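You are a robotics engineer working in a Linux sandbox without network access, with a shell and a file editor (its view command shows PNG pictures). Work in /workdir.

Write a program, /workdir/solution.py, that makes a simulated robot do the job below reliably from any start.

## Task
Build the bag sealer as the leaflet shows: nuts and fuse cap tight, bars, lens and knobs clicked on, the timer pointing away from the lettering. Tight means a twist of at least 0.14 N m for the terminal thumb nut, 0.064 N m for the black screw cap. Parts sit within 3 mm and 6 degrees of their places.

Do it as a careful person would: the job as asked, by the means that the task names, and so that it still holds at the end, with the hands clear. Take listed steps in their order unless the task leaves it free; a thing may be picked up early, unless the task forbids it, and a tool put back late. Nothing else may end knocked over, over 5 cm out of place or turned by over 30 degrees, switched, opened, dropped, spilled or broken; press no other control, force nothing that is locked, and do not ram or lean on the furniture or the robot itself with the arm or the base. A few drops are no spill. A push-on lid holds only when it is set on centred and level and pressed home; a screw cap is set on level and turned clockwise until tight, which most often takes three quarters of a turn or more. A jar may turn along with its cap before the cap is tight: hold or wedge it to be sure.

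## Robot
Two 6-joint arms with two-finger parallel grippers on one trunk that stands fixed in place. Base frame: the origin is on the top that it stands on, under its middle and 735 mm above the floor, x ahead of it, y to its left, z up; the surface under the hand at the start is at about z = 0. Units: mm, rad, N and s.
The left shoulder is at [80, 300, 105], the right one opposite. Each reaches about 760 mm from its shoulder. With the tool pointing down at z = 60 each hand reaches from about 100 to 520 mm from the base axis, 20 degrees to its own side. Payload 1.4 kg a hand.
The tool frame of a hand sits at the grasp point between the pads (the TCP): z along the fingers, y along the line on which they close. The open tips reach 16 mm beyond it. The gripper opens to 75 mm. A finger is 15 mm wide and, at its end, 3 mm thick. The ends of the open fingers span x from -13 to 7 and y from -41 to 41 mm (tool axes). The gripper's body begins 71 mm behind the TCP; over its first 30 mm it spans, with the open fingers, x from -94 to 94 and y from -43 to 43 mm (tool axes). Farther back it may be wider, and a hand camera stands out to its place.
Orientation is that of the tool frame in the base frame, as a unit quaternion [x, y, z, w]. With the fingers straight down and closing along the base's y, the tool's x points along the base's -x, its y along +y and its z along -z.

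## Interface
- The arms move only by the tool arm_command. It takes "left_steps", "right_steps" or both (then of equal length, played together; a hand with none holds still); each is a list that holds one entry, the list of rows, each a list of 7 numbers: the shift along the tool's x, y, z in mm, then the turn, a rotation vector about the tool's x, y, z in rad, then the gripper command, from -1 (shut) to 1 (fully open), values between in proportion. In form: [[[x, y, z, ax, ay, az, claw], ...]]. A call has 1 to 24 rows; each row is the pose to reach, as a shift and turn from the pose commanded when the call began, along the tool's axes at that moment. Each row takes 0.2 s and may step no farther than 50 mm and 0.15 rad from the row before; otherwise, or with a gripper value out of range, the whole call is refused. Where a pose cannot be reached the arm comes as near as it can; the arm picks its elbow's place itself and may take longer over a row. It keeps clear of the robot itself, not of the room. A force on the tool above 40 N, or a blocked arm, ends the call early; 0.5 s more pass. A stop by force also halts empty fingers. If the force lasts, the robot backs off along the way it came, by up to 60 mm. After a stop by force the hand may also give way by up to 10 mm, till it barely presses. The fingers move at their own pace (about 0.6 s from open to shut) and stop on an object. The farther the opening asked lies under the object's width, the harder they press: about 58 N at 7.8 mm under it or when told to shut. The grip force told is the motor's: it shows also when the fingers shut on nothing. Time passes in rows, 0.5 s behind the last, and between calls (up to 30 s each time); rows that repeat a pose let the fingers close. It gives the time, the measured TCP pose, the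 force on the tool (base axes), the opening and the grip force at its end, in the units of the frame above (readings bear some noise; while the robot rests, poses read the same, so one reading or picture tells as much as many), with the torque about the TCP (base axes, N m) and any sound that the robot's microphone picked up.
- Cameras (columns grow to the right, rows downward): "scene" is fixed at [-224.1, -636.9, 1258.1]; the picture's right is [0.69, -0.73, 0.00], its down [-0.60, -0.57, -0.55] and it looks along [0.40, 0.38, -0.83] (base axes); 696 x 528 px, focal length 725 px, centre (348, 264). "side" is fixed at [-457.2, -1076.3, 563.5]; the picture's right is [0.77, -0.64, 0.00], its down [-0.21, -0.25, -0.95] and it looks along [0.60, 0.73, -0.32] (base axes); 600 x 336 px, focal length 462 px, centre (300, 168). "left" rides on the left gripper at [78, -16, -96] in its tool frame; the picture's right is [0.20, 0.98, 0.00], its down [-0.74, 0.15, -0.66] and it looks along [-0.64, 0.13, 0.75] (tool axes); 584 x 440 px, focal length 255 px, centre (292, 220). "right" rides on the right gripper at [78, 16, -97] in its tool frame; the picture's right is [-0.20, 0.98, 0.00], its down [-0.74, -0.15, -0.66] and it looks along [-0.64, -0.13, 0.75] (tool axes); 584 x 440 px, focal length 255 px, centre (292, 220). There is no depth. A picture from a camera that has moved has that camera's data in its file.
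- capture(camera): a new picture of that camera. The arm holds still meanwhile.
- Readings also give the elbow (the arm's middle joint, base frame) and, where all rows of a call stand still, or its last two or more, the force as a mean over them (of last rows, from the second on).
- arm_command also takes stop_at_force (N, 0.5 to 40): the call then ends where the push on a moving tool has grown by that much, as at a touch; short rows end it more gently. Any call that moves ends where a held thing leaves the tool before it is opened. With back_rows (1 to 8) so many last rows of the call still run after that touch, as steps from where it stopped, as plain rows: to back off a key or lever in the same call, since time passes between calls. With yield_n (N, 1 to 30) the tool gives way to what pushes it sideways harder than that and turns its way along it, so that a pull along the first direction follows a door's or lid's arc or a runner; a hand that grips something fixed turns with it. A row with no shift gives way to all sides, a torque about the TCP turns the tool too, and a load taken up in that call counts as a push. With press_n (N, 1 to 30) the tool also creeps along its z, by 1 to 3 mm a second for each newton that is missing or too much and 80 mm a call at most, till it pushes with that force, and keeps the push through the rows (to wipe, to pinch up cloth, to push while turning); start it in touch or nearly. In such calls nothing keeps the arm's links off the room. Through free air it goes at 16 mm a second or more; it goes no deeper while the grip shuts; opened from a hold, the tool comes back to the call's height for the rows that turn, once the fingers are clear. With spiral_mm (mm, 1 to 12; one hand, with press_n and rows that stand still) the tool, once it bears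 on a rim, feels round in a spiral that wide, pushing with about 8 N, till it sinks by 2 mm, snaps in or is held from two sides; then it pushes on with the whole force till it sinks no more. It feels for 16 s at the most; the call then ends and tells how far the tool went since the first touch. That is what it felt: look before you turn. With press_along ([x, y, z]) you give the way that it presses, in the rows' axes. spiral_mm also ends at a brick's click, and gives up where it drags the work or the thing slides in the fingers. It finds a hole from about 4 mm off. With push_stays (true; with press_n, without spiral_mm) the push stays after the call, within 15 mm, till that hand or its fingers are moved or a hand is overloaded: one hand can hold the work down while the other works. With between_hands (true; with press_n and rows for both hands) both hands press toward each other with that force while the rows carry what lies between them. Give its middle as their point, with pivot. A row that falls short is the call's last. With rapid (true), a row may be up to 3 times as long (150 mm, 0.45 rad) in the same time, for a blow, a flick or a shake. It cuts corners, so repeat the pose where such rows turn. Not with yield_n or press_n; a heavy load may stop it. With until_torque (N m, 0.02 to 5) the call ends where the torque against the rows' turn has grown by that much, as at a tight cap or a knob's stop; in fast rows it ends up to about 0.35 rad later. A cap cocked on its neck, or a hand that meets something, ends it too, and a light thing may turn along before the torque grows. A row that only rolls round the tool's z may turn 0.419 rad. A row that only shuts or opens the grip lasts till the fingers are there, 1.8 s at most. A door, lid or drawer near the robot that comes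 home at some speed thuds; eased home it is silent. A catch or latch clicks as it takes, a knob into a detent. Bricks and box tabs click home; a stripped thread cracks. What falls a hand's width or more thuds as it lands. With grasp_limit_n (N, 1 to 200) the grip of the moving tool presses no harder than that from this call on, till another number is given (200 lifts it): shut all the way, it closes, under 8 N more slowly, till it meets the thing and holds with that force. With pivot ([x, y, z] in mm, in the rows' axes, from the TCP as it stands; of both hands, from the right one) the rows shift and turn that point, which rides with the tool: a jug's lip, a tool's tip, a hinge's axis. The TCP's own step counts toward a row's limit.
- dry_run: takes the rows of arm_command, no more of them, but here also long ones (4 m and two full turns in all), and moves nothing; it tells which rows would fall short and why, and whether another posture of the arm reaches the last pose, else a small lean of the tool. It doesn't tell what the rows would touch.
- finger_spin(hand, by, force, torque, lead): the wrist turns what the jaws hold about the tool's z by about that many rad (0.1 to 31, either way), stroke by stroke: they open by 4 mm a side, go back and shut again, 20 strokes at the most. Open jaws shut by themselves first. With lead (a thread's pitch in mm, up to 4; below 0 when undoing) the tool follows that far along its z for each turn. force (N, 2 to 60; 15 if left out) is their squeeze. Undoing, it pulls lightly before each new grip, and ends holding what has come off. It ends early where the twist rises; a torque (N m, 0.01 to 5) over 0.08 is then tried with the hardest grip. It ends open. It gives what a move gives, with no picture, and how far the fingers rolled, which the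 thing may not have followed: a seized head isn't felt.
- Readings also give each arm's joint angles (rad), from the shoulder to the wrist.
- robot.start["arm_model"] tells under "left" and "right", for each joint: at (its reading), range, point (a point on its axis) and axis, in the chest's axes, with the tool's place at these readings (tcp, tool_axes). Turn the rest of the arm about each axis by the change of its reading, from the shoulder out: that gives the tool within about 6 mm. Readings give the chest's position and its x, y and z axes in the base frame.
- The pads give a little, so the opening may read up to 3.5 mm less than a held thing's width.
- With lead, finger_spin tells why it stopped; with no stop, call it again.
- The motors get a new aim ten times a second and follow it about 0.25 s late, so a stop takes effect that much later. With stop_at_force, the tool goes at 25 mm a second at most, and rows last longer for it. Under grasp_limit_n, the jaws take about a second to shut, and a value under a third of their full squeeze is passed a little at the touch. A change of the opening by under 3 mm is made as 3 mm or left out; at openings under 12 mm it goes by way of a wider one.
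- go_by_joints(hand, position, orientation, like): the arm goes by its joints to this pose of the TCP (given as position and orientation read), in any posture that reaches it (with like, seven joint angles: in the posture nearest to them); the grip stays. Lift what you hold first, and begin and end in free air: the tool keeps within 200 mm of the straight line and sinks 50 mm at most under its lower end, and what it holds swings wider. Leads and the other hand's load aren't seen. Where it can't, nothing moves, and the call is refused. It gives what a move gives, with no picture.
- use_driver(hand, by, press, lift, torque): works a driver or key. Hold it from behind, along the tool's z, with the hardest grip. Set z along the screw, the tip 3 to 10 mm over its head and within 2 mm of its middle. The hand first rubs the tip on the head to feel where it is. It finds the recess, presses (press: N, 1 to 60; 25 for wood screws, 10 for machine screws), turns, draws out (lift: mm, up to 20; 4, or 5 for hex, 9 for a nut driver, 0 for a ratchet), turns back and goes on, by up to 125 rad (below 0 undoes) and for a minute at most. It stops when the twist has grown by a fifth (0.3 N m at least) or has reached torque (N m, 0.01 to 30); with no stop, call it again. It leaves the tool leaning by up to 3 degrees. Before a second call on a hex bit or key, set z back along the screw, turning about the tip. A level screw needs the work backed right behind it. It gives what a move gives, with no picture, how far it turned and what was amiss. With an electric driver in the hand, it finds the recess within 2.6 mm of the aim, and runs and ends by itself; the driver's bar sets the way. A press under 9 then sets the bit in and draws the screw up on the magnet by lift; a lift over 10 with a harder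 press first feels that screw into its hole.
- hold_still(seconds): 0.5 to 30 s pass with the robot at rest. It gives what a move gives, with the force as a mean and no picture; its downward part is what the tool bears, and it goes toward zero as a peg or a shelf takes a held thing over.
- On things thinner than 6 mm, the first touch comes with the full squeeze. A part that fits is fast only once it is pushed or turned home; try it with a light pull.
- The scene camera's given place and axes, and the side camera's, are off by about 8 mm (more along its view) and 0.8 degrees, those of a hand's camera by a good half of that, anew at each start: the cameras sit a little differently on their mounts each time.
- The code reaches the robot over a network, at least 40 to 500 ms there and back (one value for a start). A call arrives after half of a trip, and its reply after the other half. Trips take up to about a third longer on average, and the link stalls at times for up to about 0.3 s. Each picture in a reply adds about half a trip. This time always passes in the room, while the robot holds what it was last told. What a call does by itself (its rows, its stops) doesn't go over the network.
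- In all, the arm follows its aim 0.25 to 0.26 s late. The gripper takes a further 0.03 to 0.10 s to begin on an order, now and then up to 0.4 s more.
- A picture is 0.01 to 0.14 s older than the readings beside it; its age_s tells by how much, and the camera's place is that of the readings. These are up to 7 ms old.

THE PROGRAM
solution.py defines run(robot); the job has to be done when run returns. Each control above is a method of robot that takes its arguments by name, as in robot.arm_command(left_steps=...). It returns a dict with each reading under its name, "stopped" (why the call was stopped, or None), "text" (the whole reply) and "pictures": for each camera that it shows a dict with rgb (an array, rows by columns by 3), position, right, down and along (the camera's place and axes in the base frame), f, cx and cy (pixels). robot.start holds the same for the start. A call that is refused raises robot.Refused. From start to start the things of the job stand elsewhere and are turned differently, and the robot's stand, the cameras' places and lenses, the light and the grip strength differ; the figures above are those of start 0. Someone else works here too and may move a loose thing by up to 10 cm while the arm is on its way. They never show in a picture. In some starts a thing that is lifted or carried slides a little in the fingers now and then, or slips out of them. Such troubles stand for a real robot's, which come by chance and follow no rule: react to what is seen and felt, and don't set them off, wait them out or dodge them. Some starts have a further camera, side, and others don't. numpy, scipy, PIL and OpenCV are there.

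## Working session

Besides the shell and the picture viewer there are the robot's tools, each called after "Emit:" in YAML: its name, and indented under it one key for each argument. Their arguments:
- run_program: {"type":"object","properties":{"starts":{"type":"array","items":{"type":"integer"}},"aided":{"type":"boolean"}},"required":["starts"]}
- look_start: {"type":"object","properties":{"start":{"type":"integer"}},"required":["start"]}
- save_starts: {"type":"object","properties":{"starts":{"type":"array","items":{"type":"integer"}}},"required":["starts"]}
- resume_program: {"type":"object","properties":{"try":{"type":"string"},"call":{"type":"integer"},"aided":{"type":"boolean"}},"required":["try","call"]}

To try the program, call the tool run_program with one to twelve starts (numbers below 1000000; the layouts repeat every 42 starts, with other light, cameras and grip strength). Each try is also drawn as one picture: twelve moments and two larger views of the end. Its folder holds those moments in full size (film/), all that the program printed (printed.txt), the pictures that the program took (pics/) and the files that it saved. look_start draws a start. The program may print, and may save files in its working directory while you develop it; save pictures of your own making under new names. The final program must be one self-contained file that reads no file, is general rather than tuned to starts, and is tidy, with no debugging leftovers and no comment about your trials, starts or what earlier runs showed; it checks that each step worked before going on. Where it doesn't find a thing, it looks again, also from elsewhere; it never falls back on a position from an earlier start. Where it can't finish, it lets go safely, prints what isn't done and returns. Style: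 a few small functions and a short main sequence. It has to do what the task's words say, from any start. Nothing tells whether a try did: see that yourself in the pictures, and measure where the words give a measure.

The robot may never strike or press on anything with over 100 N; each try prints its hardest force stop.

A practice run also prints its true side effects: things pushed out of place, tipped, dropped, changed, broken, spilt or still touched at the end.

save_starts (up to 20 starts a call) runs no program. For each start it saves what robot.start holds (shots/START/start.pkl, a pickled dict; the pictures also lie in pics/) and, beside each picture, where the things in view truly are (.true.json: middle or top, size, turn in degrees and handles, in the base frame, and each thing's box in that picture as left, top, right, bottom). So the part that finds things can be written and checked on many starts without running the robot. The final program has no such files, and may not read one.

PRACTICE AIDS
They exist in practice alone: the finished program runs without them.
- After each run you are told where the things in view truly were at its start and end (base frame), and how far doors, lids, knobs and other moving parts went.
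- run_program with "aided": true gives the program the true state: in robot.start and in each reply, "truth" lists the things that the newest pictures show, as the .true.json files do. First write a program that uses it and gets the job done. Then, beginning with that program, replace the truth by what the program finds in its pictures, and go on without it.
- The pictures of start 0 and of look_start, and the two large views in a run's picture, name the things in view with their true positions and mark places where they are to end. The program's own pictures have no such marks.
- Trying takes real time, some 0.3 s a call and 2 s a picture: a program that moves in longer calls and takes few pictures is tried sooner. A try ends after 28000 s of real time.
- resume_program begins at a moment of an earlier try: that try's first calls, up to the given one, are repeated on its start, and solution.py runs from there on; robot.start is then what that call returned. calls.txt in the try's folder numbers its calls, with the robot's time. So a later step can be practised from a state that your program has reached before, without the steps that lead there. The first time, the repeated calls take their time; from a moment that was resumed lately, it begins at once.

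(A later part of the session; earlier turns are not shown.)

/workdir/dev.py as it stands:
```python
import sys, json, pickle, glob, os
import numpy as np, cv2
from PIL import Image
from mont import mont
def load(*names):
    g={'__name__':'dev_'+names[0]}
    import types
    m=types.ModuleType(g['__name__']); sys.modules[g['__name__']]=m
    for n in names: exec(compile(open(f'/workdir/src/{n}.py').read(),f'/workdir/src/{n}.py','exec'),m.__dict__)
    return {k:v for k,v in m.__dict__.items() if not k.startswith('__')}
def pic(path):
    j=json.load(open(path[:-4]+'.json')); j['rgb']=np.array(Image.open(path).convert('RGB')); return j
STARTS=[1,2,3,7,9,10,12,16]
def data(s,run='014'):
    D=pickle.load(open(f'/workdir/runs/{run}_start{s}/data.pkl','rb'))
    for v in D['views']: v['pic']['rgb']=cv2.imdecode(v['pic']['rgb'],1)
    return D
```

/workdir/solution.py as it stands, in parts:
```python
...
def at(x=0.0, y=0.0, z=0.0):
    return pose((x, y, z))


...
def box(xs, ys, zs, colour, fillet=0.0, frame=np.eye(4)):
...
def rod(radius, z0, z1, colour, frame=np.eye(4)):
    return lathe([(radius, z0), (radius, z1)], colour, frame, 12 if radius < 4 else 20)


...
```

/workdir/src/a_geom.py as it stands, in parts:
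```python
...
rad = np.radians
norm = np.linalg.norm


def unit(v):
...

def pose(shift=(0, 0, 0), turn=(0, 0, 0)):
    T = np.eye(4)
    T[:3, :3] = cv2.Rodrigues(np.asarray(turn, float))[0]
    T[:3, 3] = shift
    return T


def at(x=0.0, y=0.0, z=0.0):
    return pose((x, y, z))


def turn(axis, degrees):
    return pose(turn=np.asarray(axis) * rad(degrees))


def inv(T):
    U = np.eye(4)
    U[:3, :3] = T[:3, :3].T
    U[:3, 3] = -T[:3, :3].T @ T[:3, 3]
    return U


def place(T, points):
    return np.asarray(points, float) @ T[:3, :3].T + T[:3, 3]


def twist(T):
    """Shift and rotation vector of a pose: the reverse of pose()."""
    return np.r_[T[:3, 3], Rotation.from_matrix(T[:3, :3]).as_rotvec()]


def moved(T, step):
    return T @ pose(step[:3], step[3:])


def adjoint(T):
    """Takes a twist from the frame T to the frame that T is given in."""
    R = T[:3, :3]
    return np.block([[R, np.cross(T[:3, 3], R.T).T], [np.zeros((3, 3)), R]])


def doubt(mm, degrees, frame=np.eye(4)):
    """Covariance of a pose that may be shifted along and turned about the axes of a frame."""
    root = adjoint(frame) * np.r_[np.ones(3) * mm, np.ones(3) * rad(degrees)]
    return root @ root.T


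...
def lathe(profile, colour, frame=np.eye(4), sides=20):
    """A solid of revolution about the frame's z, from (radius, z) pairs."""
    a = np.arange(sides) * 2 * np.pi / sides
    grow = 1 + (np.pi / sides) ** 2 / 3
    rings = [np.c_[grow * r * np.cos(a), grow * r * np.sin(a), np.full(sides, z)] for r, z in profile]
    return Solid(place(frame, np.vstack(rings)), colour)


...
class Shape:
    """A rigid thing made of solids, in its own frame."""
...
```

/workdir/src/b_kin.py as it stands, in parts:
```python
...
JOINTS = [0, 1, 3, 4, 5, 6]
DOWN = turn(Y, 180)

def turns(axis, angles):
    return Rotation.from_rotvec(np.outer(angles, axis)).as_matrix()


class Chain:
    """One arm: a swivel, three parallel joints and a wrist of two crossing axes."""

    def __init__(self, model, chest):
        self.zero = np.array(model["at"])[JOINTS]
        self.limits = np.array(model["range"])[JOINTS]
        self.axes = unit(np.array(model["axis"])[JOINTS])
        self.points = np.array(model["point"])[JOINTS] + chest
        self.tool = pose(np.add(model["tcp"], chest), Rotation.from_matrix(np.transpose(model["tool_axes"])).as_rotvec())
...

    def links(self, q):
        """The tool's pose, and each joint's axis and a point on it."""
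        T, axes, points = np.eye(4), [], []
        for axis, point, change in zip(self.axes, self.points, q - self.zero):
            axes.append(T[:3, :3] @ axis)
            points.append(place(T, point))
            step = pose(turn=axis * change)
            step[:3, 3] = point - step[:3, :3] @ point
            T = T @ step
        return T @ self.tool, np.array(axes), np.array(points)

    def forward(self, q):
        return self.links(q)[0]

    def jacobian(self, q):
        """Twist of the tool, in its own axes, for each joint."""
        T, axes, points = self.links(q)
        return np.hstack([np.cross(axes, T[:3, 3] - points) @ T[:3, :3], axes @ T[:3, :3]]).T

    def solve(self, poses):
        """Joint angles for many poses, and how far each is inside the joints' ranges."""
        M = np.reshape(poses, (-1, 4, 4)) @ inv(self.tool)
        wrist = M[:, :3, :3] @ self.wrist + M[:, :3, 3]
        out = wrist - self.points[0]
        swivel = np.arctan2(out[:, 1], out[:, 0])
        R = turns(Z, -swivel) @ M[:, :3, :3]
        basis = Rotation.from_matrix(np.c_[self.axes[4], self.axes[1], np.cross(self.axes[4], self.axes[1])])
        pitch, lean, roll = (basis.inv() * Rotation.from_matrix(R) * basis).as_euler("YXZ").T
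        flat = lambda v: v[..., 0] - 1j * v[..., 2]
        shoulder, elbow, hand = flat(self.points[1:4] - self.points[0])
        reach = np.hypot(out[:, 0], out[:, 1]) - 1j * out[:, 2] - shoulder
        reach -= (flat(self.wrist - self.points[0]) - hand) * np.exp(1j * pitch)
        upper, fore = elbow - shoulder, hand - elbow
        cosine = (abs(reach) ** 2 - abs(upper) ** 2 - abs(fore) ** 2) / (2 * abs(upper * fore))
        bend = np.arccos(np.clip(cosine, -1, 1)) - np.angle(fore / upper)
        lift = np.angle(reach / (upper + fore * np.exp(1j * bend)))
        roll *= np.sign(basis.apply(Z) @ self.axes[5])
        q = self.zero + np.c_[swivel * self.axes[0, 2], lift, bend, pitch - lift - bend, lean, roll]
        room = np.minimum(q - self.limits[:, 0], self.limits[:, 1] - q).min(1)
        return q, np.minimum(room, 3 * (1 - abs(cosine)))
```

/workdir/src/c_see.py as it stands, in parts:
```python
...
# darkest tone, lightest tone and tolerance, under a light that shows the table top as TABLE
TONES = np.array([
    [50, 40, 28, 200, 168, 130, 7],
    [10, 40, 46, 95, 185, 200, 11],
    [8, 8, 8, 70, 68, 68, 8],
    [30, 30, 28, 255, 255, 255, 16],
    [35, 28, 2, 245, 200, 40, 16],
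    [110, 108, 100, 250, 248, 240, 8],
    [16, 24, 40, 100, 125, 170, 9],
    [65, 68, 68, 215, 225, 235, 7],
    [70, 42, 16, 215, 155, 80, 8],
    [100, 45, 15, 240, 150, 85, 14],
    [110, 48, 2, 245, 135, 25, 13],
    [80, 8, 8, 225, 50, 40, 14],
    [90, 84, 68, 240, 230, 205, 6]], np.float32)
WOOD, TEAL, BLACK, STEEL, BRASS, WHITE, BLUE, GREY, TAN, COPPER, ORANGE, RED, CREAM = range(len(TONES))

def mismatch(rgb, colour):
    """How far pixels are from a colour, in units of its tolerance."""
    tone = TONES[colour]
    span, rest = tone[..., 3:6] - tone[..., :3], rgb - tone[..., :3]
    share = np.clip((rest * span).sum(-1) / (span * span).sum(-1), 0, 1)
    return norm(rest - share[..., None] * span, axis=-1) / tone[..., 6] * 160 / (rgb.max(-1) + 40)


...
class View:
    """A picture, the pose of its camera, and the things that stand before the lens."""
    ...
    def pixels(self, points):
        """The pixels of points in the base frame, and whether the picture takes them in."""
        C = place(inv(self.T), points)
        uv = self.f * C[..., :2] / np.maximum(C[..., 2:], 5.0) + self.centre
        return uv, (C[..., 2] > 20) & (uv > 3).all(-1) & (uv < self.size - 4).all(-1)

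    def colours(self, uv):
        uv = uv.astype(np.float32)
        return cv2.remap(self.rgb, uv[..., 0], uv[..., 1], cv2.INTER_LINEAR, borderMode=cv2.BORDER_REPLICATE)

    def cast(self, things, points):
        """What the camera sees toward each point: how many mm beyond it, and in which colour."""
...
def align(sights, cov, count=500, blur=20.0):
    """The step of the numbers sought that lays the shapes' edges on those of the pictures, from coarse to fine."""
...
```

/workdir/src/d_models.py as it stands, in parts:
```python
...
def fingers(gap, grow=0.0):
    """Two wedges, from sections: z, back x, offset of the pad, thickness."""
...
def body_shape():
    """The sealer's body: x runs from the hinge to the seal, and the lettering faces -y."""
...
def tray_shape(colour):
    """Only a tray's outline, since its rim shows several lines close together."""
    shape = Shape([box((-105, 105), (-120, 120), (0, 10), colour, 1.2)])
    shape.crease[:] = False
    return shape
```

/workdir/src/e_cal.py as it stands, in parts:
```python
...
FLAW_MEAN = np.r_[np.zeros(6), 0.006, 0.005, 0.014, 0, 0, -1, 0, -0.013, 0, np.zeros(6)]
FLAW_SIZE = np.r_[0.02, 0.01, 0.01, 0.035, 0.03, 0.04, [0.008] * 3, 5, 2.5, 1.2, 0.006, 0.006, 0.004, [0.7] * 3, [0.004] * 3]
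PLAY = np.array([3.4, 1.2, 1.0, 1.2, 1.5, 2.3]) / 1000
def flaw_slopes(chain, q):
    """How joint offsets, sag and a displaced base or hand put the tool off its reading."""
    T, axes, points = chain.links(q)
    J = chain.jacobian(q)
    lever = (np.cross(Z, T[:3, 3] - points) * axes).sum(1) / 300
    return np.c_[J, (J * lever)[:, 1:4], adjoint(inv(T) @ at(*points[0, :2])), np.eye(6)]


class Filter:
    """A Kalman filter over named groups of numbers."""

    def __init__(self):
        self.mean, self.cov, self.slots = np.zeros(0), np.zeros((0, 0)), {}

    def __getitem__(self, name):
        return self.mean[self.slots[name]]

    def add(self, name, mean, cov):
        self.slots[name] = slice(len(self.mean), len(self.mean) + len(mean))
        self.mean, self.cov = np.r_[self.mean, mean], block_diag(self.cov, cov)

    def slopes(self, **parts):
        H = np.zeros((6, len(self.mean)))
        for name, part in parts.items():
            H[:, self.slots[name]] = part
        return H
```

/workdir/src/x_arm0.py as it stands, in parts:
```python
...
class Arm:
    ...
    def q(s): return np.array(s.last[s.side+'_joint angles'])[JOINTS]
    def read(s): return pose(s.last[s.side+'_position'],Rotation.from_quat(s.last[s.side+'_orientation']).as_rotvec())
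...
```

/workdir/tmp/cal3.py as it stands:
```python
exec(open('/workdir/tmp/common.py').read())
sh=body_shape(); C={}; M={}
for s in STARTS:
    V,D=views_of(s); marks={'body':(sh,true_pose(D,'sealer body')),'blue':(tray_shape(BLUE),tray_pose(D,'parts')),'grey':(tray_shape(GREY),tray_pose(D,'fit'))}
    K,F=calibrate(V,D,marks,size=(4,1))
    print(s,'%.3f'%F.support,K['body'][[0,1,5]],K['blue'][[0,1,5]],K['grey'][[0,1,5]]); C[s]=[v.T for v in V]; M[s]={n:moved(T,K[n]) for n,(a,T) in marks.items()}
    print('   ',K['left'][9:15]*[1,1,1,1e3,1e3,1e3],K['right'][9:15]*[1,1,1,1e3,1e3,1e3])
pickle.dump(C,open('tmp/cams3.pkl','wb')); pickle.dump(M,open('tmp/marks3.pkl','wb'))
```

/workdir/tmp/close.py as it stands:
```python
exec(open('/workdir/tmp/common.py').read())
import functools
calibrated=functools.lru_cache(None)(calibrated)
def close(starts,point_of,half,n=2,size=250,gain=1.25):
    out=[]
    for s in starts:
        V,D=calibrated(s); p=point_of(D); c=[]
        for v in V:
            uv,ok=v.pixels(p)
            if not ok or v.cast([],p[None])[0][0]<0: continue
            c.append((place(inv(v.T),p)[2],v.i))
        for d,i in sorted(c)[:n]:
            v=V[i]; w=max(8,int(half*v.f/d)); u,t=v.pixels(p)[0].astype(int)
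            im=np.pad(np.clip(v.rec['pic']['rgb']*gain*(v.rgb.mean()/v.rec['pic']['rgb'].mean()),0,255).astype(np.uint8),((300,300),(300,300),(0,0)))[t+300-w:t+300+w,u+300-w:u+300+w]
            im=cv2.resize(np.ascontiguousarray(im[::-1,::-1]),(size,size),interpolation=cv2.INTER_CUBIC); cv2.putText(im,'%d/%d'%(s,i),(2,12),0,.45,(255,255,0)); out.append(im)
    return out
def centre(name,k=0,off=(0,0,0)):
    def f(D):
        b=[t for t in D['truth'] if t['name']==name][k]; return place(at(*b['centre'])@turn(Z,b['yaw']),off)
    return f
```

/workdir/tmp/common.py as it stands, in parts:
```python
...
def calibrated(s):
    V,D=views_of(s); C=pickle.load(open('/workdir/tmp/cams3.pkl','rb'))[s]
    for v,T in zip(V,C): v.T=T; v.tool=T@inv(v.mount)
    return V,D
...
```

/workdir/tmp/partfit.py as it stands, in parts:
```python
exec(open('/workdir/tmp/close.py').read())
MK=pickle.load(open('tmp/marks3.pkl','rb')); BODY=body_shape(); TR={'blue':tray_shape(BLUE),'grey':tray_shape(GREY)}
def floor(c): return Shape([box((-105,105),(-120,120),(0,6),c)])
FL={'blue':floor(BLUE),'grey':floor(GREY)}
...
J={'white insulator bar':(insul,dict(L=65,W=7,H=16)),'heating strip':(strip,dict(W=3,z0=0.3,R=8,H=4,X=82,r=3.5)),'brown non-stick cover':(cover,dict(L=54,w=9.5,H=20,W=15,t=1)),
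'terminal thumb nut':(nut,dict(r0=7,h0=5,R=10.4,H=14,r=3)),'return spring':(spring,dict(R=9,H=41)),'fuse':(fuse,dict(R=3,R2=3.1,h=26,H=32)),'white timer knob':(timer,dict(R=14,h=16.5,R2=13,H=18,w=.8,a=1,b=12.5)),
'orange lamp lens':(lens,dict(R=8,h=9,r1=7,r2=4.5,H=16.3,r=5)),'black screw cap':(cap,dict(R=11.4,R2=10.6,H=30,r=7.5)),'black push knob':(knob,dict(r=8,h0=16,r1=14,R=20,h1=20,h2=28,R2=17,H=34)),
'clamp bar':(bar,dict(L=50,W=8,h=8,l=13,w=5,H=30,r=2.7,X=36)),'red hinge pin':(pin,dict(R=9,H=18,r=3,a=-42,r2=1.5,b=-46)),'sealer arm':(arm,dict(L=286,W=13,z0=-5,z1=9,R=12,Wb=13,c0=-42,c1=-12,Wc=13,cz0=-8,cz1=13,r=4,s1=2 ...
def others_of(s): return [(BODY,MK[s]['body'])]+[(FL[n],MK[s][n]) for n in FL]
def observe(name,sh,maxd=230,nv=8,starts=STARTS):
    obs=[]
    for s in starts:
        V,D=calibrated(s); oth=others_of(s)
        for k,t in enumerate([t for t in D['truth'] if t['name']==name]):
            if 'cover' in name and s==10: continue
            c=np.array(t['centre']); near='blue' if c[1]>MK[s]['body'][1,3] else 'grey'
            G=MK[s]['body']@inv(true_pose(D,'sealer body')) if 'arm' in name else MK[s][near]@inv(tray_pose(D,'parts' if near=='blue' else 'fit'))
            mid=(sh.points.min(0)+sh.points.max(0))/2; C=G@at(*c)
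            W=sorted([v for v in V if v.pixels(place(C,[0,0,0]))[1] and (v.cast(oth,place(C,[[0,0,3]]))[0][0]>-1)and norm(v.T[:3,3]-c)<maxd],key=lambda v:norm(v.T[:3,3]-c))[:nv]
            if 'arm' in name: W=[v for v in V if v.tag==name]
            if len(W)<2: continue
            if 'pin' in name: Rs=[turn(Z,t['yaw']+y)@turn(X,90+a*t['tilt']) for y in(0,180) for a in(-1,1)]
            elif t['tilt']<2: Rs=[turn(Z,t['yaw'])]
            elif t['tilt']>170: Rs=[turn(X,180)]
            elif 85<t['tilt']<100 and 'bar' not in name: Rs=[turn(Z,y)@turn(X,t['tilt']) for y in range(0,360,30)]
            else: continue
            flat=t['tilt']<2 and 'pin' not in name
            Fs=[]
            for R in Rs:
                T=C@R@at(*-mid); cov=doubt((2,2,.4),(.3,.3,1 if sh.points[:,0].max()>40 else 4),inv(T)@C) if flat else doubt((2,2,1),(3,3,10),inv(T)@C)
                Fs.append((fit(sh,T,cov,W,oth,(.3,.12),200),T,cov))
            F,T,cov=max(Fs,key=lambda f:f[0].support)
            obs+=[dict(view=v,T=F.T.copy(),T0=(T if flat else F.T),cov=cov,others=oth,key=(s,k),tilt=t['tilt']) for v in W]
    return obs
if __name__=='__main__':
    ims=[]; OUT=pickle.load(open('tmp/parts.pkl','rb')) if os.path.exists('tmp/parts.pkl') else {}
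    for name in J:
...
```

View /workdir/tmp/m.png

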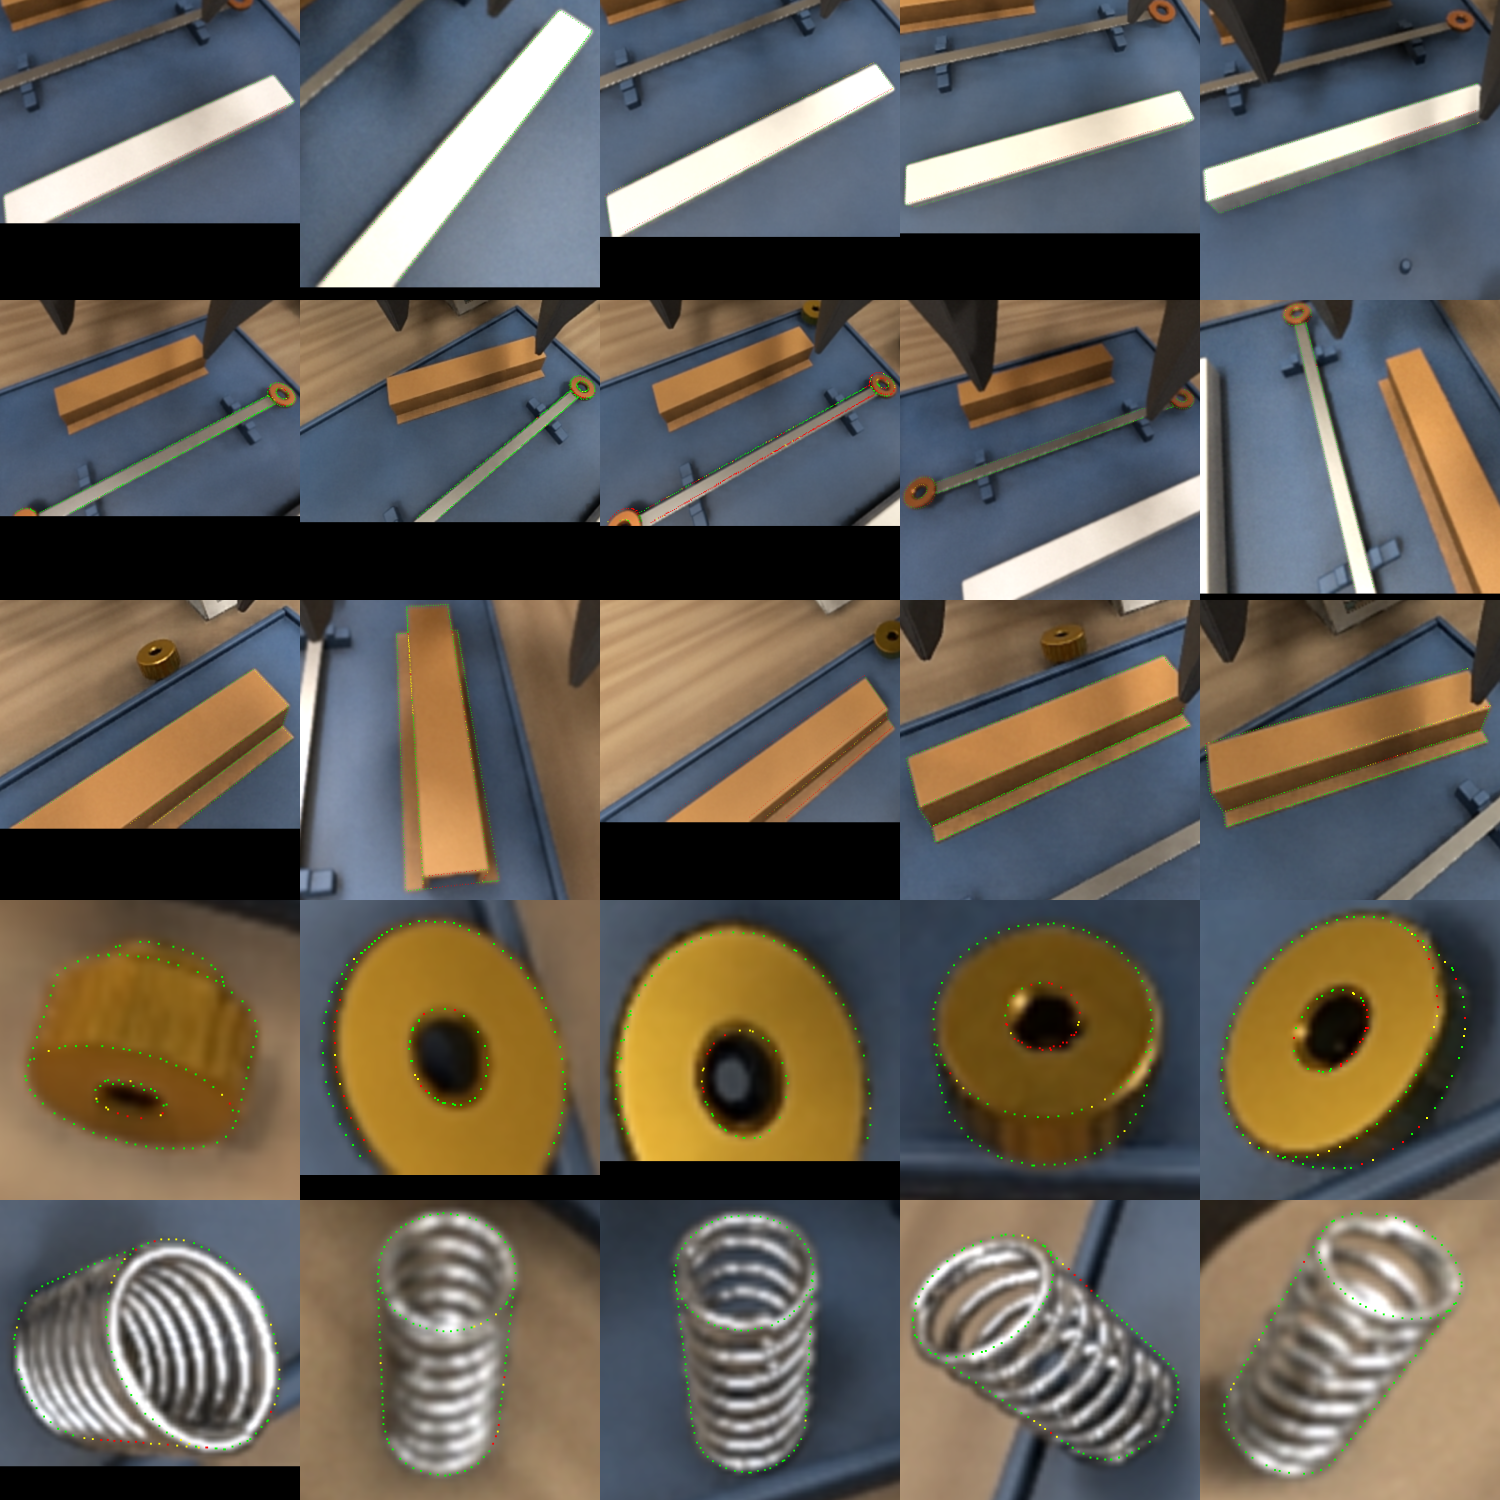

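```bash
cd /workdir && sed -i 's/(-120, 120), (0, 10), colour/(-120, 120), (0, 11), colour/' src/d_models.py && python3 tmp/cal3.py >/dev/null && python3 tmp/partfit.py insul strip cover nut spring && python3 tmp/partfit.py fuse timer lens cap push clamp pin "sealer arm" && python3 -c "
from PIL import Image
i=Image.open('/workdir/tmp/m.png'); i.resize((i.width*3//4,i.height*3//4),Image.LANCZOS).save('/workdir/tmp/m.png')"
```

```text
== white insulator bar
support 0.59 rms 0.43 n 50
L=64.90 W=6.84 H=14.99
== heating strip
support 0.69 rms 0.46 n 55
W=3.04 z0=0.45 R=7.67 H=3.35 X=82.34 r=3.65
== brown non-stick cover
support 0.62 rms 0.47 n 43
L=54.18 w=9.57 H=18.99 W=15.21 t=0.28
== terminal thumb nut
support 0.60 rms 0.51 n 48
r0=5.90 h0=4.49 R=10.34 H=14.15 r=3.50
== return spring
support 0.71 rms 0.45 n 21
R=8.41 H=39.91
== fuse
support 0.47 rms 0.57 n 53
R=2.82 R2=2.84 h=28.94 H=35.60
== white timer knob
support 0.65 rms 0.51 n 50
R=13.96 h=15.33 R2=13.83 H=18.02? w=0.96 a=2.05 b=12.04
== orange lamp lens
support 0.73 rms 0.50 n 46
R=7.72 h=9.90? r1=7.53 r2=5.65 H=16.44 r=7.72
== black screw cap
support 0.70 rms 0.45 n 55
R=11.57 R2=10.76 H=29.55 r=9.10
== black push knob
support 0.63 rms 0.57 n 45
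r=10.16 h0=16.00? r1=14.00? R=19.42 h1=19.87 h2=28.37 R2=17.06 H=32.57
== clamp bar
support 0.68 rms 0.47 n 82
L=49.96 W=7.76 h=1.05 l=12.69 w=4.66 H=23.01 r=2.99 X=36.11
== red hinge pin
support 0.62 rms 0.51 n 47
R=8.68 H=17.89 r=2.64 a=-44.20 r2=1.42 b=-45.85
== sealer arm
support 0.63 rms 0.58 n 65
L=289.85 W=12.70 z0=-5.91 z1=10.55 R=12.19 Wb=12.47 c0=-39.02 c1=-8.84 Wc=12.62 cz0=-2.19 cz1=16.55 r=4.79 s1=19.61? r2=4.04 H=22.49 X=261.89 rh=1.25
```

View /workdir/tmp/m.png

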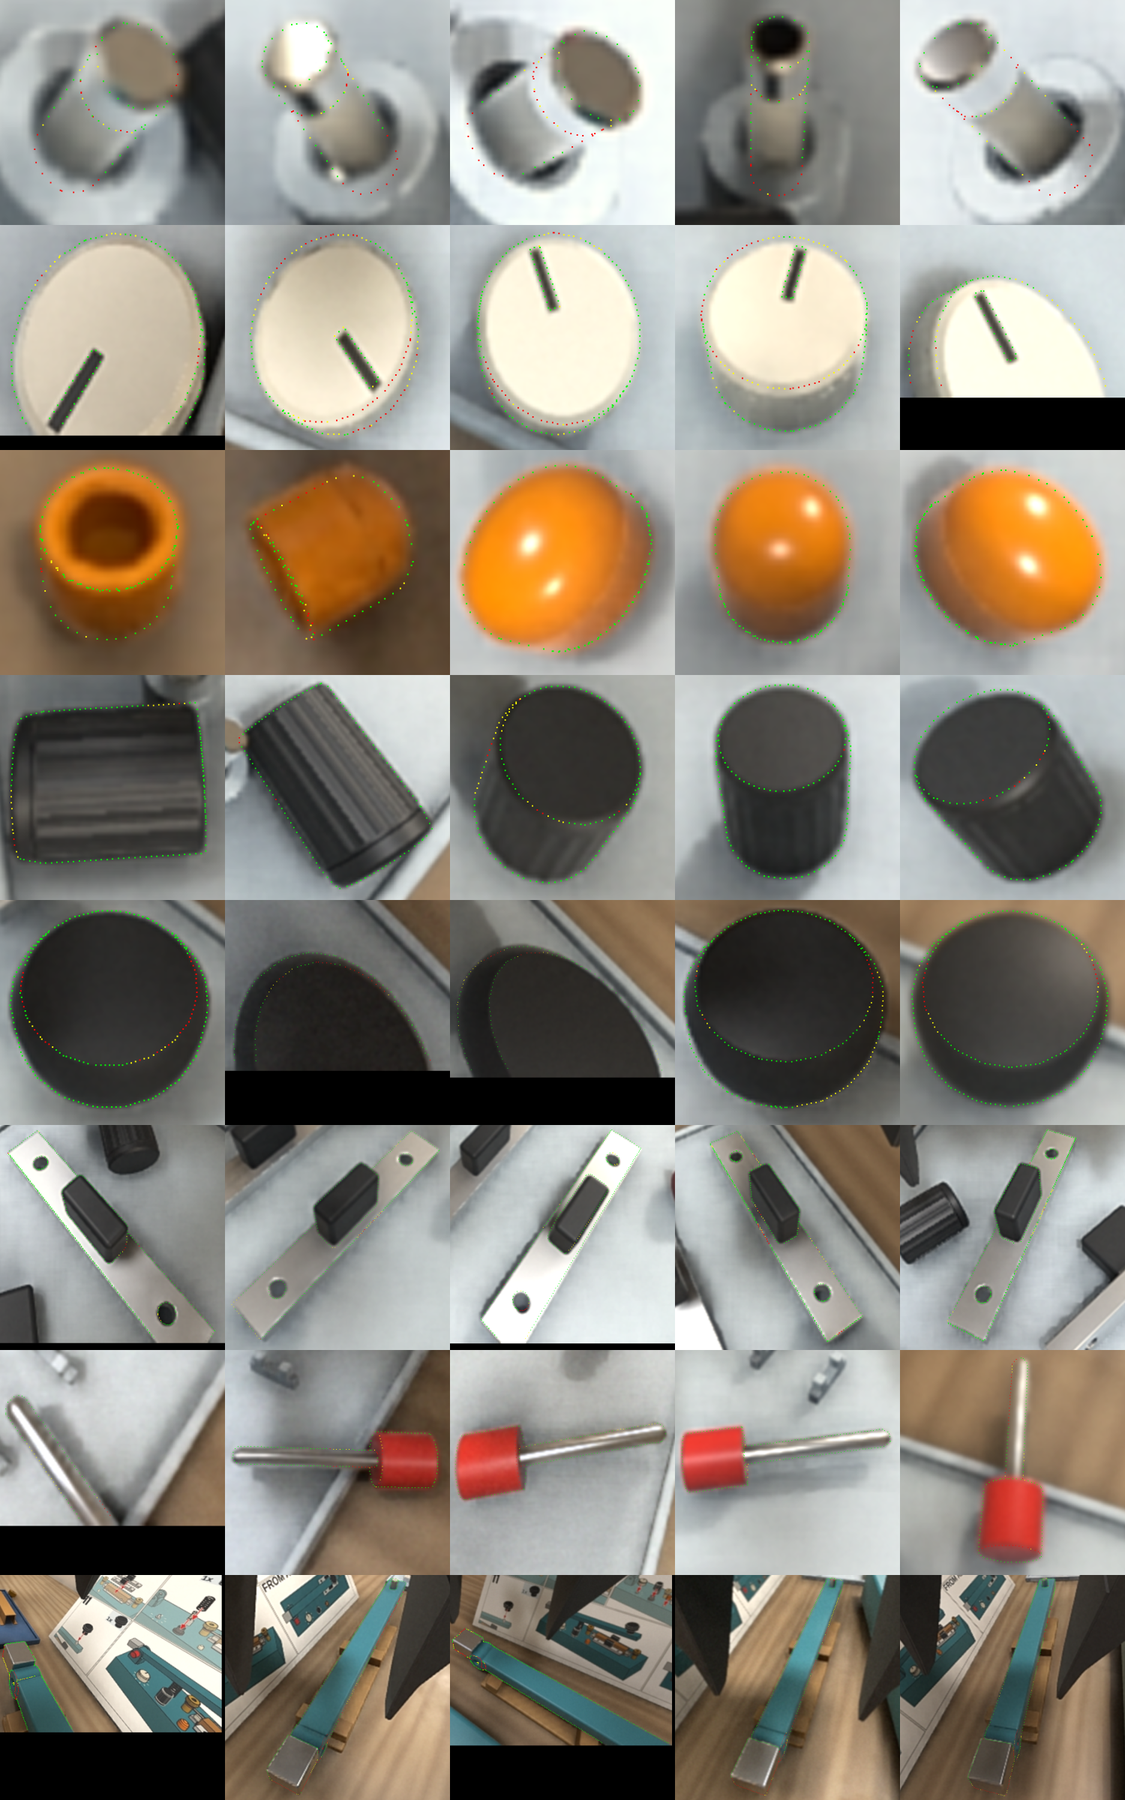

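```bash
cd /workdir && cat >> src/d_models.py <<'EOF'


def hole(radius, z, colour, frame=np.eye(4)):
    """The mouth of a hole, as a flat spot on a face."""
    return lathe([(radius, z - 0.15), (radius, z + 0.15)], colour, frame, 14)


SIDES, ACROSS = (-1, 1), turn(X, 90)
SHAPES = {name: Shape(solids) for name, solids in {
    "insulator": [box((-64.9, 64.9), (-6.9, 6.9), (0.2, 15.9), WHITE)],
    "strip": [box((-75, 75), (-3.05, 3.05), (0.5, 1.1), STEEL), *(rod(7.7, 0.2, 3.6, COPPER, at(82 * k)) for k in SIDES),
              *(hole(3.65, 3.6, STEEL, at(82 * k)) for k in SIDES)],
    "nut": [rod(6, 0, 4.5, BRASS), rod(10.35, 4.5, 14, BRASS), hole(3.5, 14, BRASS)],
    "cover": [box((-54.1, 54.1), (-9.55, 9.55), (0.7, 19.6), TAN),
              *(box((-54.1, 54.1), (9.55 * k, 15.2 * k), (0.3, 0.9), TAN) for k in SIDES)],
    "bar": [box((-50, 50), (-7.8, 7.8), (0, 8), STEEL), box((-12.7, 12.7), (-4.7, 4.7), (6.5, 30), BLACK, 1.5),
            *(hole(3, 8, STEEL, at(36 * k)) for k in SIDES)],
    "spring": [rod(8.4, 0.5, 40.5, STEEL)],
    "fuse": [rod(2.9, 0, 6, STEEL), rod(2.85, 6, 26, CREAM), rod(2.9, 26, 32, STEEL)],
    "timer": [lathe([(13.95, 0), (13.95, 16.3), (13.3, 18)], CREAM), box((-0.95, 0.95), (2, 12), (17, 18.1), BLACK)],
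    "lens": [lathe([(7.75, 0), (7.75, 10), (7.3, 12.5), (5.4, 15), (2, 16.4)], ORANGE), hole(5, 0, ORANGE)],
    "cap": [lathe([(11.55, 0.1), (11.55, 26.2), (10.75, 29.8)], BLACK)],
    "lever": [box((5, 289.8), (-12.7, 12.7), (-5.9, 10.5), TEAL, 1.2), rod(12.1, -12.6, 12.6, TEAL, ACROSS),
              box((-39, -9), (-12.65, 12.65), (-2.2, 16.5), STEEL, 1.2),
              lathe([(4.8, 10.5), (4.8, 19.6), (4, 22.5)], STEEL, at(262), 12)],
    "pin": [rod(8.7, 0, 17.9, RED), lathe([(2.7, 0), (2.7, -43.5), (1.4, -45.9)], STEEL, sides=12)],
    "knob": [rod(9, 0, 17, BLACK), lathe([(14, 17), (19.45, 21.3), (19.45, 29.8), (17.05, 34)], BLACK)]}.items()}
EOF
cat > tmp/col1.py <<'EOF'
exec(open('/workdir/tmp/close.py').read())
P=pickle.load(open('tmp/parts.pkl','rb')); MK=pickle.load(open('tmp/marks3.pkl','rb'))
import importlib.util
src=open('tmp/partfit.py').read(); exec(src[src.index('MK='):src.index('def observe')])
rng=np.random.default_rng(0); S={}
def sample(v,things,uv):
    R=np.c_[(uv-v.centre)/v.f,np.ones(len(uv))]; return v.cast(things,place(v.T,R*100))
for name,(p,obs) in P.items():
    sh=J[name][0](p)
    for s,i,T in obs:
        v=calibrated(s)[0][i]; uv=v.pixels(place(T,sh.points))[0].clip(3,[580,330]); lo,hi=uv.min(0),uv.max(0)
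        U=rng.uniform(lo,hi,(300,2)); th=[(sh,T)]
        cs=[sample(v,th,U+d) for d in ((0,0),(2,0),(-2,0),(0,2),(0,-2))]; ok=np.all([(c[1]==cs[0][1][None])[0]&np.isfinite(c[0]) for c in cs],0)
        v2=v.cast([],place(v.T,np.c_[(U-v.centre)/v.f,np.ones(len(U))]*100))[0]; ok&=~np.isfinite(v2)
        rgb=v.colours(U[None])[0]
        for c in np.unique(cs[0][1][ok]): S.setdefault((name,c),[]).append(rgb[ok&(cs[0][1]==c)][:40])
for s in STARTS:
    V,D=calibrated(s)
    for v in V[:30]:
        for n,T,pts in (('blue',MK[s]['blue'],rng.uniform([-95,-110,6],[95,110,6],(40,3))),('grey',MK[s]['grey'],rng.uniform([-95,-110,6],[95,110,6],(40,3))),('body',MK[s]['body'],rng.uniform([-170,-50,62],[170,50,62],(40,3))),('wood',np.eye(4),rng.uniform([110,-480,0],[500,550,0],(60,3)))):
            Q=place(T,pts); uv,ok=v.pixels(Q); ok&=v.cast([(BODY,MK[s]['body'])]+[(FL[k],MK[s][k]) for k in FL],Q+[0,0,.5])[0]>0
            S.setdefault((n,{'blue':BLUE,'grey':GREY,'body':TEAL,'wood':WOOD}[n]),[]).append(v.colours(uv[None])[0][ok])
S={k:np.vstack(a) for k,a in S.items()}; pickle.dump(S,open('tmp/colours.pkl','wb'))
N='WOOD TEAL BLACK STEEL BRASS WHITE BLUE GREY TAN COPPER ORANGE RED CREAM'.split()
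for (n,c),a in S.items():
    o=np.argsort(a.sum(1)); q=lambda f:np.median(a[o[int(len(a)*f):int(len(a)*(f+.04))+1]],0).round().astype(int)
    m=mismatch(a,c); print('%-22s %-6s n %5d'%(n,N[c],len(a)),q(.02),q(.25),q(.5),q(.75),q(.95),'mis',np.percentile(m,[50,80,95]))
EOF
python3 tmp/col1.py
```

```text
white insulator bar    WHITE  n  2000 [66 64 63] [176 165 150] [204 194 179] [232 222 205] [263 255 237] mis [ 0.91  1.59 11.93]
heating strip          STEEL  n   957 [62 53 49] [87 78 68] [121 112 100] [188 179 164] [254 252 252] mis [0.82 1.14 1.38]
heating strip          COPPER n   246 [99 55 29] [130  76  40] [156  94  50] [241 167 101] [255 238 186] mis [0.81 3.5  5.3 ]
brown non-stick cover  TAN    n  1720 [54 34 17] [91 61 33] [138  94  50] [161 113  65] [191 138  85] mis [0.94 1.57 3.72]
terminal thumb nut     BRASS  n  1920 [26 15  2] [62 42  9] [91 65 17] [132  94  26] [244 197  84] mis [0.81 1.32 3.44]
return spring          STEEL  n   840 [39 37 36] [76 71 66] [99 95 90] [128 124 120] [182 181 177] mis [0.37 0.72 1.25]
fuse                   STEEL  n  1865 [12 11  9] [94 83 70] [117 114 107] [153 155 154] [240 239 237] mis [0.64 1.28 5.09]
fuse                   CREAM  n  1924 [65 65 60] [93 91 84] [112 109  99] [131 127 116] [161 162 162] mis [2.09 3.19 6.7 ]
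white timer knob       CREAM  n  2000 [106 102  93] [163 153 135] [193 184 166] [220 211 192] [238 228 212] mis [0.5  1.04 2.12]
white timer knob       BLACK  n    11 [53 52 50] [66 64 56] [69 69 67] [91 88 80] [108 104  95] mis [1.64 4.74 6.87]
orange lamp lens       ORANGE n  1840 [93 51  9] [144  80  22] [177 100  20] [210 120  21] [229 158  93] mis [0.9  2.37 4.24]
black screw cap        BLACK  n  2200 [23 23 22] [37 36 35] [45 45 43] [58 57 55] [80 78 76] mis [0.42 0.69 2.03]
black push knob        BLACK  n  1800 [22 22 21] [36 33 30] [41 39 37] [48 46 44] [69 66 64] mis [0.54 0.88 1.27]
clamp bar              BLACK  n  1681 [20 20 19] [32 32 32] [41 41 39] [52 52 50] [73 73 71] mis [0.38 0.6  0.97]
clamp bar              STEEL  n  3006 [69 69 65] [120 113 104] [141 132 124] [163 157 148] [242 239 237] mis [0.52 0.81 1.01]
red hinge pin          STEEL  n  1060 [80 72 65] [97 90 83] [117 109  99] [158 152 146] [232 225 215] mis [0.61 0.91 1.14]
red hinge pin          RED    n  1671 [80 26 22] [130  37  32] [156  43  36] [180  53  45] [199  89  83] mis [1.31 2.39 4.07]
sealer arm             TEAL   n  2522 [34 50 48] [47 77 79] [54 93 97] [ 64 114 121] [ 78 143 153] mis [1.55 2.47 3.76]
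sealer arm             STEEL  n   428 [35 53 53] [84 74 65] [102  90  79] [124 116 105] [170 157 141] mis [0.94 1.39 2.05]
blue                   BLUE   n  2469 [62 46 27] [58 71 87] [ 67  82 102] [ 79  94 115] [217 209 196] mis [ 1.69  7.36 10.04]
grey                   GREY   n  2583 [36 36 35] [119 120 117] [145 148 146] [165 169 169] [192 196 195] mis [ 0.89  1.75 13.55]
body                   TEAL   n  1672 [37 63 63] [57 94 98] [ 67 116 123] [ 75 131 140] [ 95 154 164] mis [1.34 2.02 2.85]
wood                   WOOD   n  2011 [56 52 40] [109  89  67] [130 107  81] [147 123  94] [175 153 131] mis [0.57 2.14 9.9 ]
```

```bash
cd /workdir && python3 - <<'EOF'
s=open('src/c_see.py').read()
a=s.index('TONES = np.array(['); b=s.index('WOOD, TEAL')
s=s[:a]+'''TONES = np.array([
    [50, 40, 28, 200, 168, 130, 7],
    [22, 40, 42, 100, 172, 184, 9],
    [8, 8, 8, 80, 78, 76, 7],
    [25, 24, 22, 255, 252, 248, 16],
    [26, 17, 3, 245, 190, 65, 13],
    [90, 86, 80, 265, 255, 240, 8],
    [22, 28, 38, 100, 122, 150, 7],
    [65, 66, 65, 215, 220, 220, 7],
    [54, 35, 17, 210, 150, 90, 7],
    [95, 52, 27, 255, 172, 102, 12],
    [90, 48, 8, 240, 138, 25, 12],
    [70, 20, 17, 215, 62, 52, 12],
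    [90, 85, 75, 245, 234, 213, 6]], np.float32)
'''+s[b:]
open('src/c_see.py','w').write(s)

s=open('src/a_geom.py').read()
a=s.index('def pose('); b=s.index('def doubt')
s=s[:a]+'''def pose(shift=(0, 0, 0), turn=(0, 0, 0)):
    """A pose from a shift and a rotation vector, or many from many."""
    shift, turn = np.broadcast_arrays(shift, np.asarray(turn, float))
    T = np.zeros(shift.shape[:-1] + (4, 4))
    T[..., :3, :3] = Rotation.from_rotvec(turn.reshape(-1, 3).copy()).as_matrix().reshape(turn.shape + (3,))
    T[..., :3, 3], T[..., 3, 3] = shift, 1
    return T


def at(x=0.0, y=0.0, z=0.0):
    return pose(np.stack(np.broadcast_arrays(x, y, z), -1))


def turn(axis, degrees):
    return pose(turn=np.multiply.outer(rad(degrees), axis))


def place(T, points):
    """Points moved by a pose, or by each of many poses."""
    shift = T[:3, 3] if T.ndim == 2 else T[..., None, :3, 3]
    return np.asarray(points, float) @ T[..., :3, :3].swapaxes(-1, -2) + shift


def twist(T):
    """Shift and rotation vector of a pose: the reverse of pose()."""
    return np.r_[T[:3, 3], Rotation.from_matrix(T[:3, :3]).as_rotvec()]


def moved(T, step):
    return T @ pose(step[..., :3], step[..., 3:])


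def adjoint(T):
    """Takes a twist from the frame T to the frame that T is given in."""
    R = T[..., :3, :3]
    return np.block([[R, np.cross(T[..., :3, 3:], R, axis=-2)], [np.zeros_like(R), R]])


'''+s[b:]
s=s.replace("norm = np.linalg.norm\n","norm = np.linalg.norm\ninv = np.linalg.inv\n")
open('src/a_geom.py','w').write(s)

s=open('src/b_kin.py').read()
a=s.index('def turns'); b=s.index('class Chain'); s=s[:a]+s[b:]
a=s.index('    def links'); b=s.index('    def solve')
s=s[:a]+'''    def links(self, q):
        """The tool's pose, and each joint's axis and a point on it."""
        T, axes, points = np.broadcast_to(np.eye(4), q.shape[:-1] + (4, 4)), [], []
        for axis, point, change in zip(self.axes, self.points, (q - self.zero).T):
            axes.append(T[..., :3, :3] @ axis)
            points.append(T[..., :3, :3] @ point + T[..., :3, 3])
            T = T @ pose(point, np.multiply.outer(change, axis)) @ pose(-point)
        return T @ self.tool, np.stack(axes, -2), np.stack(points, -2)

    def jacobian(self, q):
        """Twist of the tool, in its own axes, for each joint."""
        T, axes, points = self.links(q)
        R = T[..., :3, :3]
        return np.concatenate([np.cross(axes, T[..., None, :3, 3] - points) @ R, axes @ R], -1).swapaxes(-1, -2)

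    def forward(self, q):
        return self.links(q)[0]

'''+s[b:]
s=s.replace("R = turns(Z, -swivel) @ M[:, :3, :3]","R = (pose(turn=np.outer(-swivel, Z)) @ M)[:, :3, :3]")
open('src/b_kin.py','w').write(s)

s=open('src/e_cal.py').read()
a=s.index('    lever = '); b=s.index('class Filter')
s=s[:a]+'''    lever = (np.cross(Z, T[..., None, :3, 3] - points) * axes).sum(-1)[..., None, :] / 300
    return np.concatenate([J, (J * lever)[..., 1:4], adjoint(inv(T) @ at(*chain.points[0, :2])), 0 * J + np.eye(6)], -1)


'''+s[b:]
open('src/e_cal.py','w').write(s)
EOF
cat > src/f_arm.py <<'EOF'


# ---------------------------------------------------------------- one arm

STICTION = np.array([8, 17, 11, 10, 13, 14]) / 1000


class Trouble(Exception):
    """A step did not work."""


class Arm:
    """An arm and its camera. Poses are true ones, except for read and aim, which are those of the motors."""

    def __init__(self, robot, side, flaws):
        self.robot, self.side, self.flaws = robot, side, flaws
        self.chain = Chain(robot.start["arm_model"][side], np.array(robot.start["chest position"]))
        flaws.add(side, FLAW_MEAN, np.diag(FLAW_SIZE ** 2))
        self.q, self.play, self.claw = np.array(robot.start[side + "_joint angles"])[JOINTS], np.zeros(6), 1.0
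        self.kicks = 2.0 * np.array([STICTION, STICTION])
        self.note(robot.start)
        self.aim = self.read
        self.given = self.mount = inv(self.read) @ camera_pose(robot.start["pictures"][side])
        self.gain = np.ones(3)

    def note(self, reply):
        side = self.side
        q = np.array(reply[side + "_joint angles"])[JOINTS]
        self.q, self.play = q, np.clip(self.play - (q - self.q), -PLAY, PLAY)
        self.read = pose(reply[side + "_position"], Rotation.from_quat(reply[side + "_orientation"]).as_rotvec())
        self.gap, self.reply = reply[side + "_finger_gap"], reply

    def flaw(self, q):
        return flaw_slopes(self.chain, q) @ self.flaws[self.side]

    @property
    def tool(self):
        return moved(self.read, self.flaw(self.q) + self.chain.jacobian(self.q) @ self.play)

    def solve(self, poses):
        """The joint readings that truly bring the tool to these poses, and the room that the joints have left."""
        q, room = self.chain.solve(poses)
        for _ in range(2):
            q, room = self.chain.solve(poses @ inv(moved(np.eye(4), self.flaw(q))))
        return q, room

    def send(self, aims, **options):
        """Plays the aims as rows. True if all of them ran."""
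        for first in range(0, len(aims), 24):
            rows = [[*map(float, twist(inv(self.aim) @ aim)), self.claw] for aim in aims[first:first + 24]]
            self.note(self.robot.arm_command(**{self.side + "_steps": [rows]}, **options))
            self.aim = aims[first:first + 24][-1]
            if self.reply["stopped"] or "out of reach" in self.reply["text"]:
                self.aim = self.read
                return False
        return True

    def follow(self, path, pace=30.0):
        """Goes through the joint angles of a path, easing in and out, at pace mm a row at most."""
        for goal in path:
            start = self.chain.solve(self.aim)[0][0]
            between = self.chain.forward(np.linspace(start, goal, 21))
            steps = np.array([twist(inv(a) @ b) for a, b in zip(between, between[1:])])
            rows = int(25 * max(norm(steps[:, :3], axis=1).max() / pace, norm(steps[:, 3:], axis=1).max() / 0.14)) + 1
            share = np.arange(1, rows + 1) / rows
            share -= 0.22 * np.sin(2 * np.pi * share) / (2 * np.pi)
            if not self.send(self.chain.forward(start + np.outer(share, goal - start))):
                raise Trouble(f"the {self.side} arm was stopped on its way")

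    def look(self):
        picture = self.robot.capture(camera=self.side)["pictures"][self.side]
        view = View(picture, self.gain, self.tool @ self.mount, [(fingers(self.gap, 0.7), inv(self.mount))])
        view.arm, view.slopes = self, flaw_slopes(self.chain, self.q)
        view.read = moved(self.read, view.slopes[:, :6] @ self.play)
        return view


def camera_pose(picture):
    axes = np.transpose([picture[name] for name in ("right", "down", "along")])
    return pose(picture["position"], Rotation.from_matrix(axes).as_rotvec())
EOF
python3 - <<'EOF'
import re
s=open('/workdir/src/x_dev.py').read(); open('/workdir/src/x_dev.py','w').write(s)
EOF
cat > src/x_log.py <<'EOF'
import pickle,time
LOG=open('log.txt','w')
np.set_printoptions(suppress=True,linewidth=200,precision=2)
def log(*a): print(*a,file=LOG,flush=True)
def ori(p,pitch=0,yaw=0,roll=0):
    return pose(p)@turn(Z,yaw)@turn(Y,-pitch)@turn(Z,roll)@DOWN
def polar(s,az,r,z,pitch,roll=0):
    k=1 if s=='left' else -1; a=rad(az*k)
    return ori([60+r*np.cos(a),300*k+r*np.sin(a),z],pitch,az*k,roll*k)
DEG=np.r_[1,1,1,57.3,57.3,57.3]
EOF
cat > src/e3.py <<'EOF'
def run(robot):
    K=Filter(); A=Arm(robot,'left',K); D=[]
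    b=[t for t in robot.start['truth'] if t['name']=='sealer body'][0]; B=at(*b['centre'][:2])@turn(Z,b['yaw']); body=body_shape()
    def lag(): return np.linalg.solve(A.chain.jacobian(A.q),twist(inv(A.read)@A.aim))*1e3
    def shot(tag):
        p=robot.capture(camera='left')['pictures']['left']; p=dict(p); p['rgb']=cv2.imencode('.png',p['rgb'])[1]
        D.append(dict(tag=tag,pic=p,read=A.read,q=A.q,aim=A.aim,play=A.play,side='left',force=A.reply['left_wrist_force']))
    def sync():
        t=A.reply['t']; before=A.read
        A.note(robot.go_by_joints(hand='left',position=[float(x) for x in A.aim[:3,3]],orientation=[float(x) for x in Rotation.from_matrix(A.aim[:3,:3]).as_quat()]))
        log('sync dt %.1f'%(A.reply['t']-t),'moved',twist(inv(before)@A.read)*DEG,'lag',lag())
    for v in [(0,340,175,9),(-30,330,175,9),(-55,230,175,5),(-70,330,175,9),(-45,340,175,9)]:
        A.follow(A.chain.solve(polar('left',*v))[0]); log('lag',lag()); shot('survey')
        if v[0] in(-30,-55): sync()
    log(A.reply['text'])
    p=place(B,[-40,0,125]); U=ori(p,5,np.degrees(np.arctan2(p[1]-300,p[0]-60)))
    A.follow(A.chain.solve(U)[0]); sync(); shot('base'); J=A.chain.jacobian(A.q)
    for j in (0,4,3,5,1,2):
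        base=A.aim; H=STICTION[j]
        for a in np.r_[np.linspace(H,H+.02,6),np.linspace(.02-H,-H-.004,7),0]:
            A.send([moved(base,J[:,j]*a)]*2); shot('j%d'%j)
    pickle.dump(dict(views=D,B=B,model=robot.start['arm_model']),open('data.pkl','wb'))
EOF
cat src/a_geom.py src/b_kin.py src/c_see.py src/d_models.py src/e_cal.py src/f_arm.py src/x_log.py src/e3.py > solution.py && python3 tmp/cal3.py | head -2
```

```text
1 0.728 [-0.   -6.68  0.01] [-9.14 -8.25  0.01] [-1.81  0.16  0.01]
    [  5.85   6.32  -5.77   4.28 -21.33   0.51] [ 10.44  -4.14  -3.43  -0.2  -28.89   0.5 ]
```

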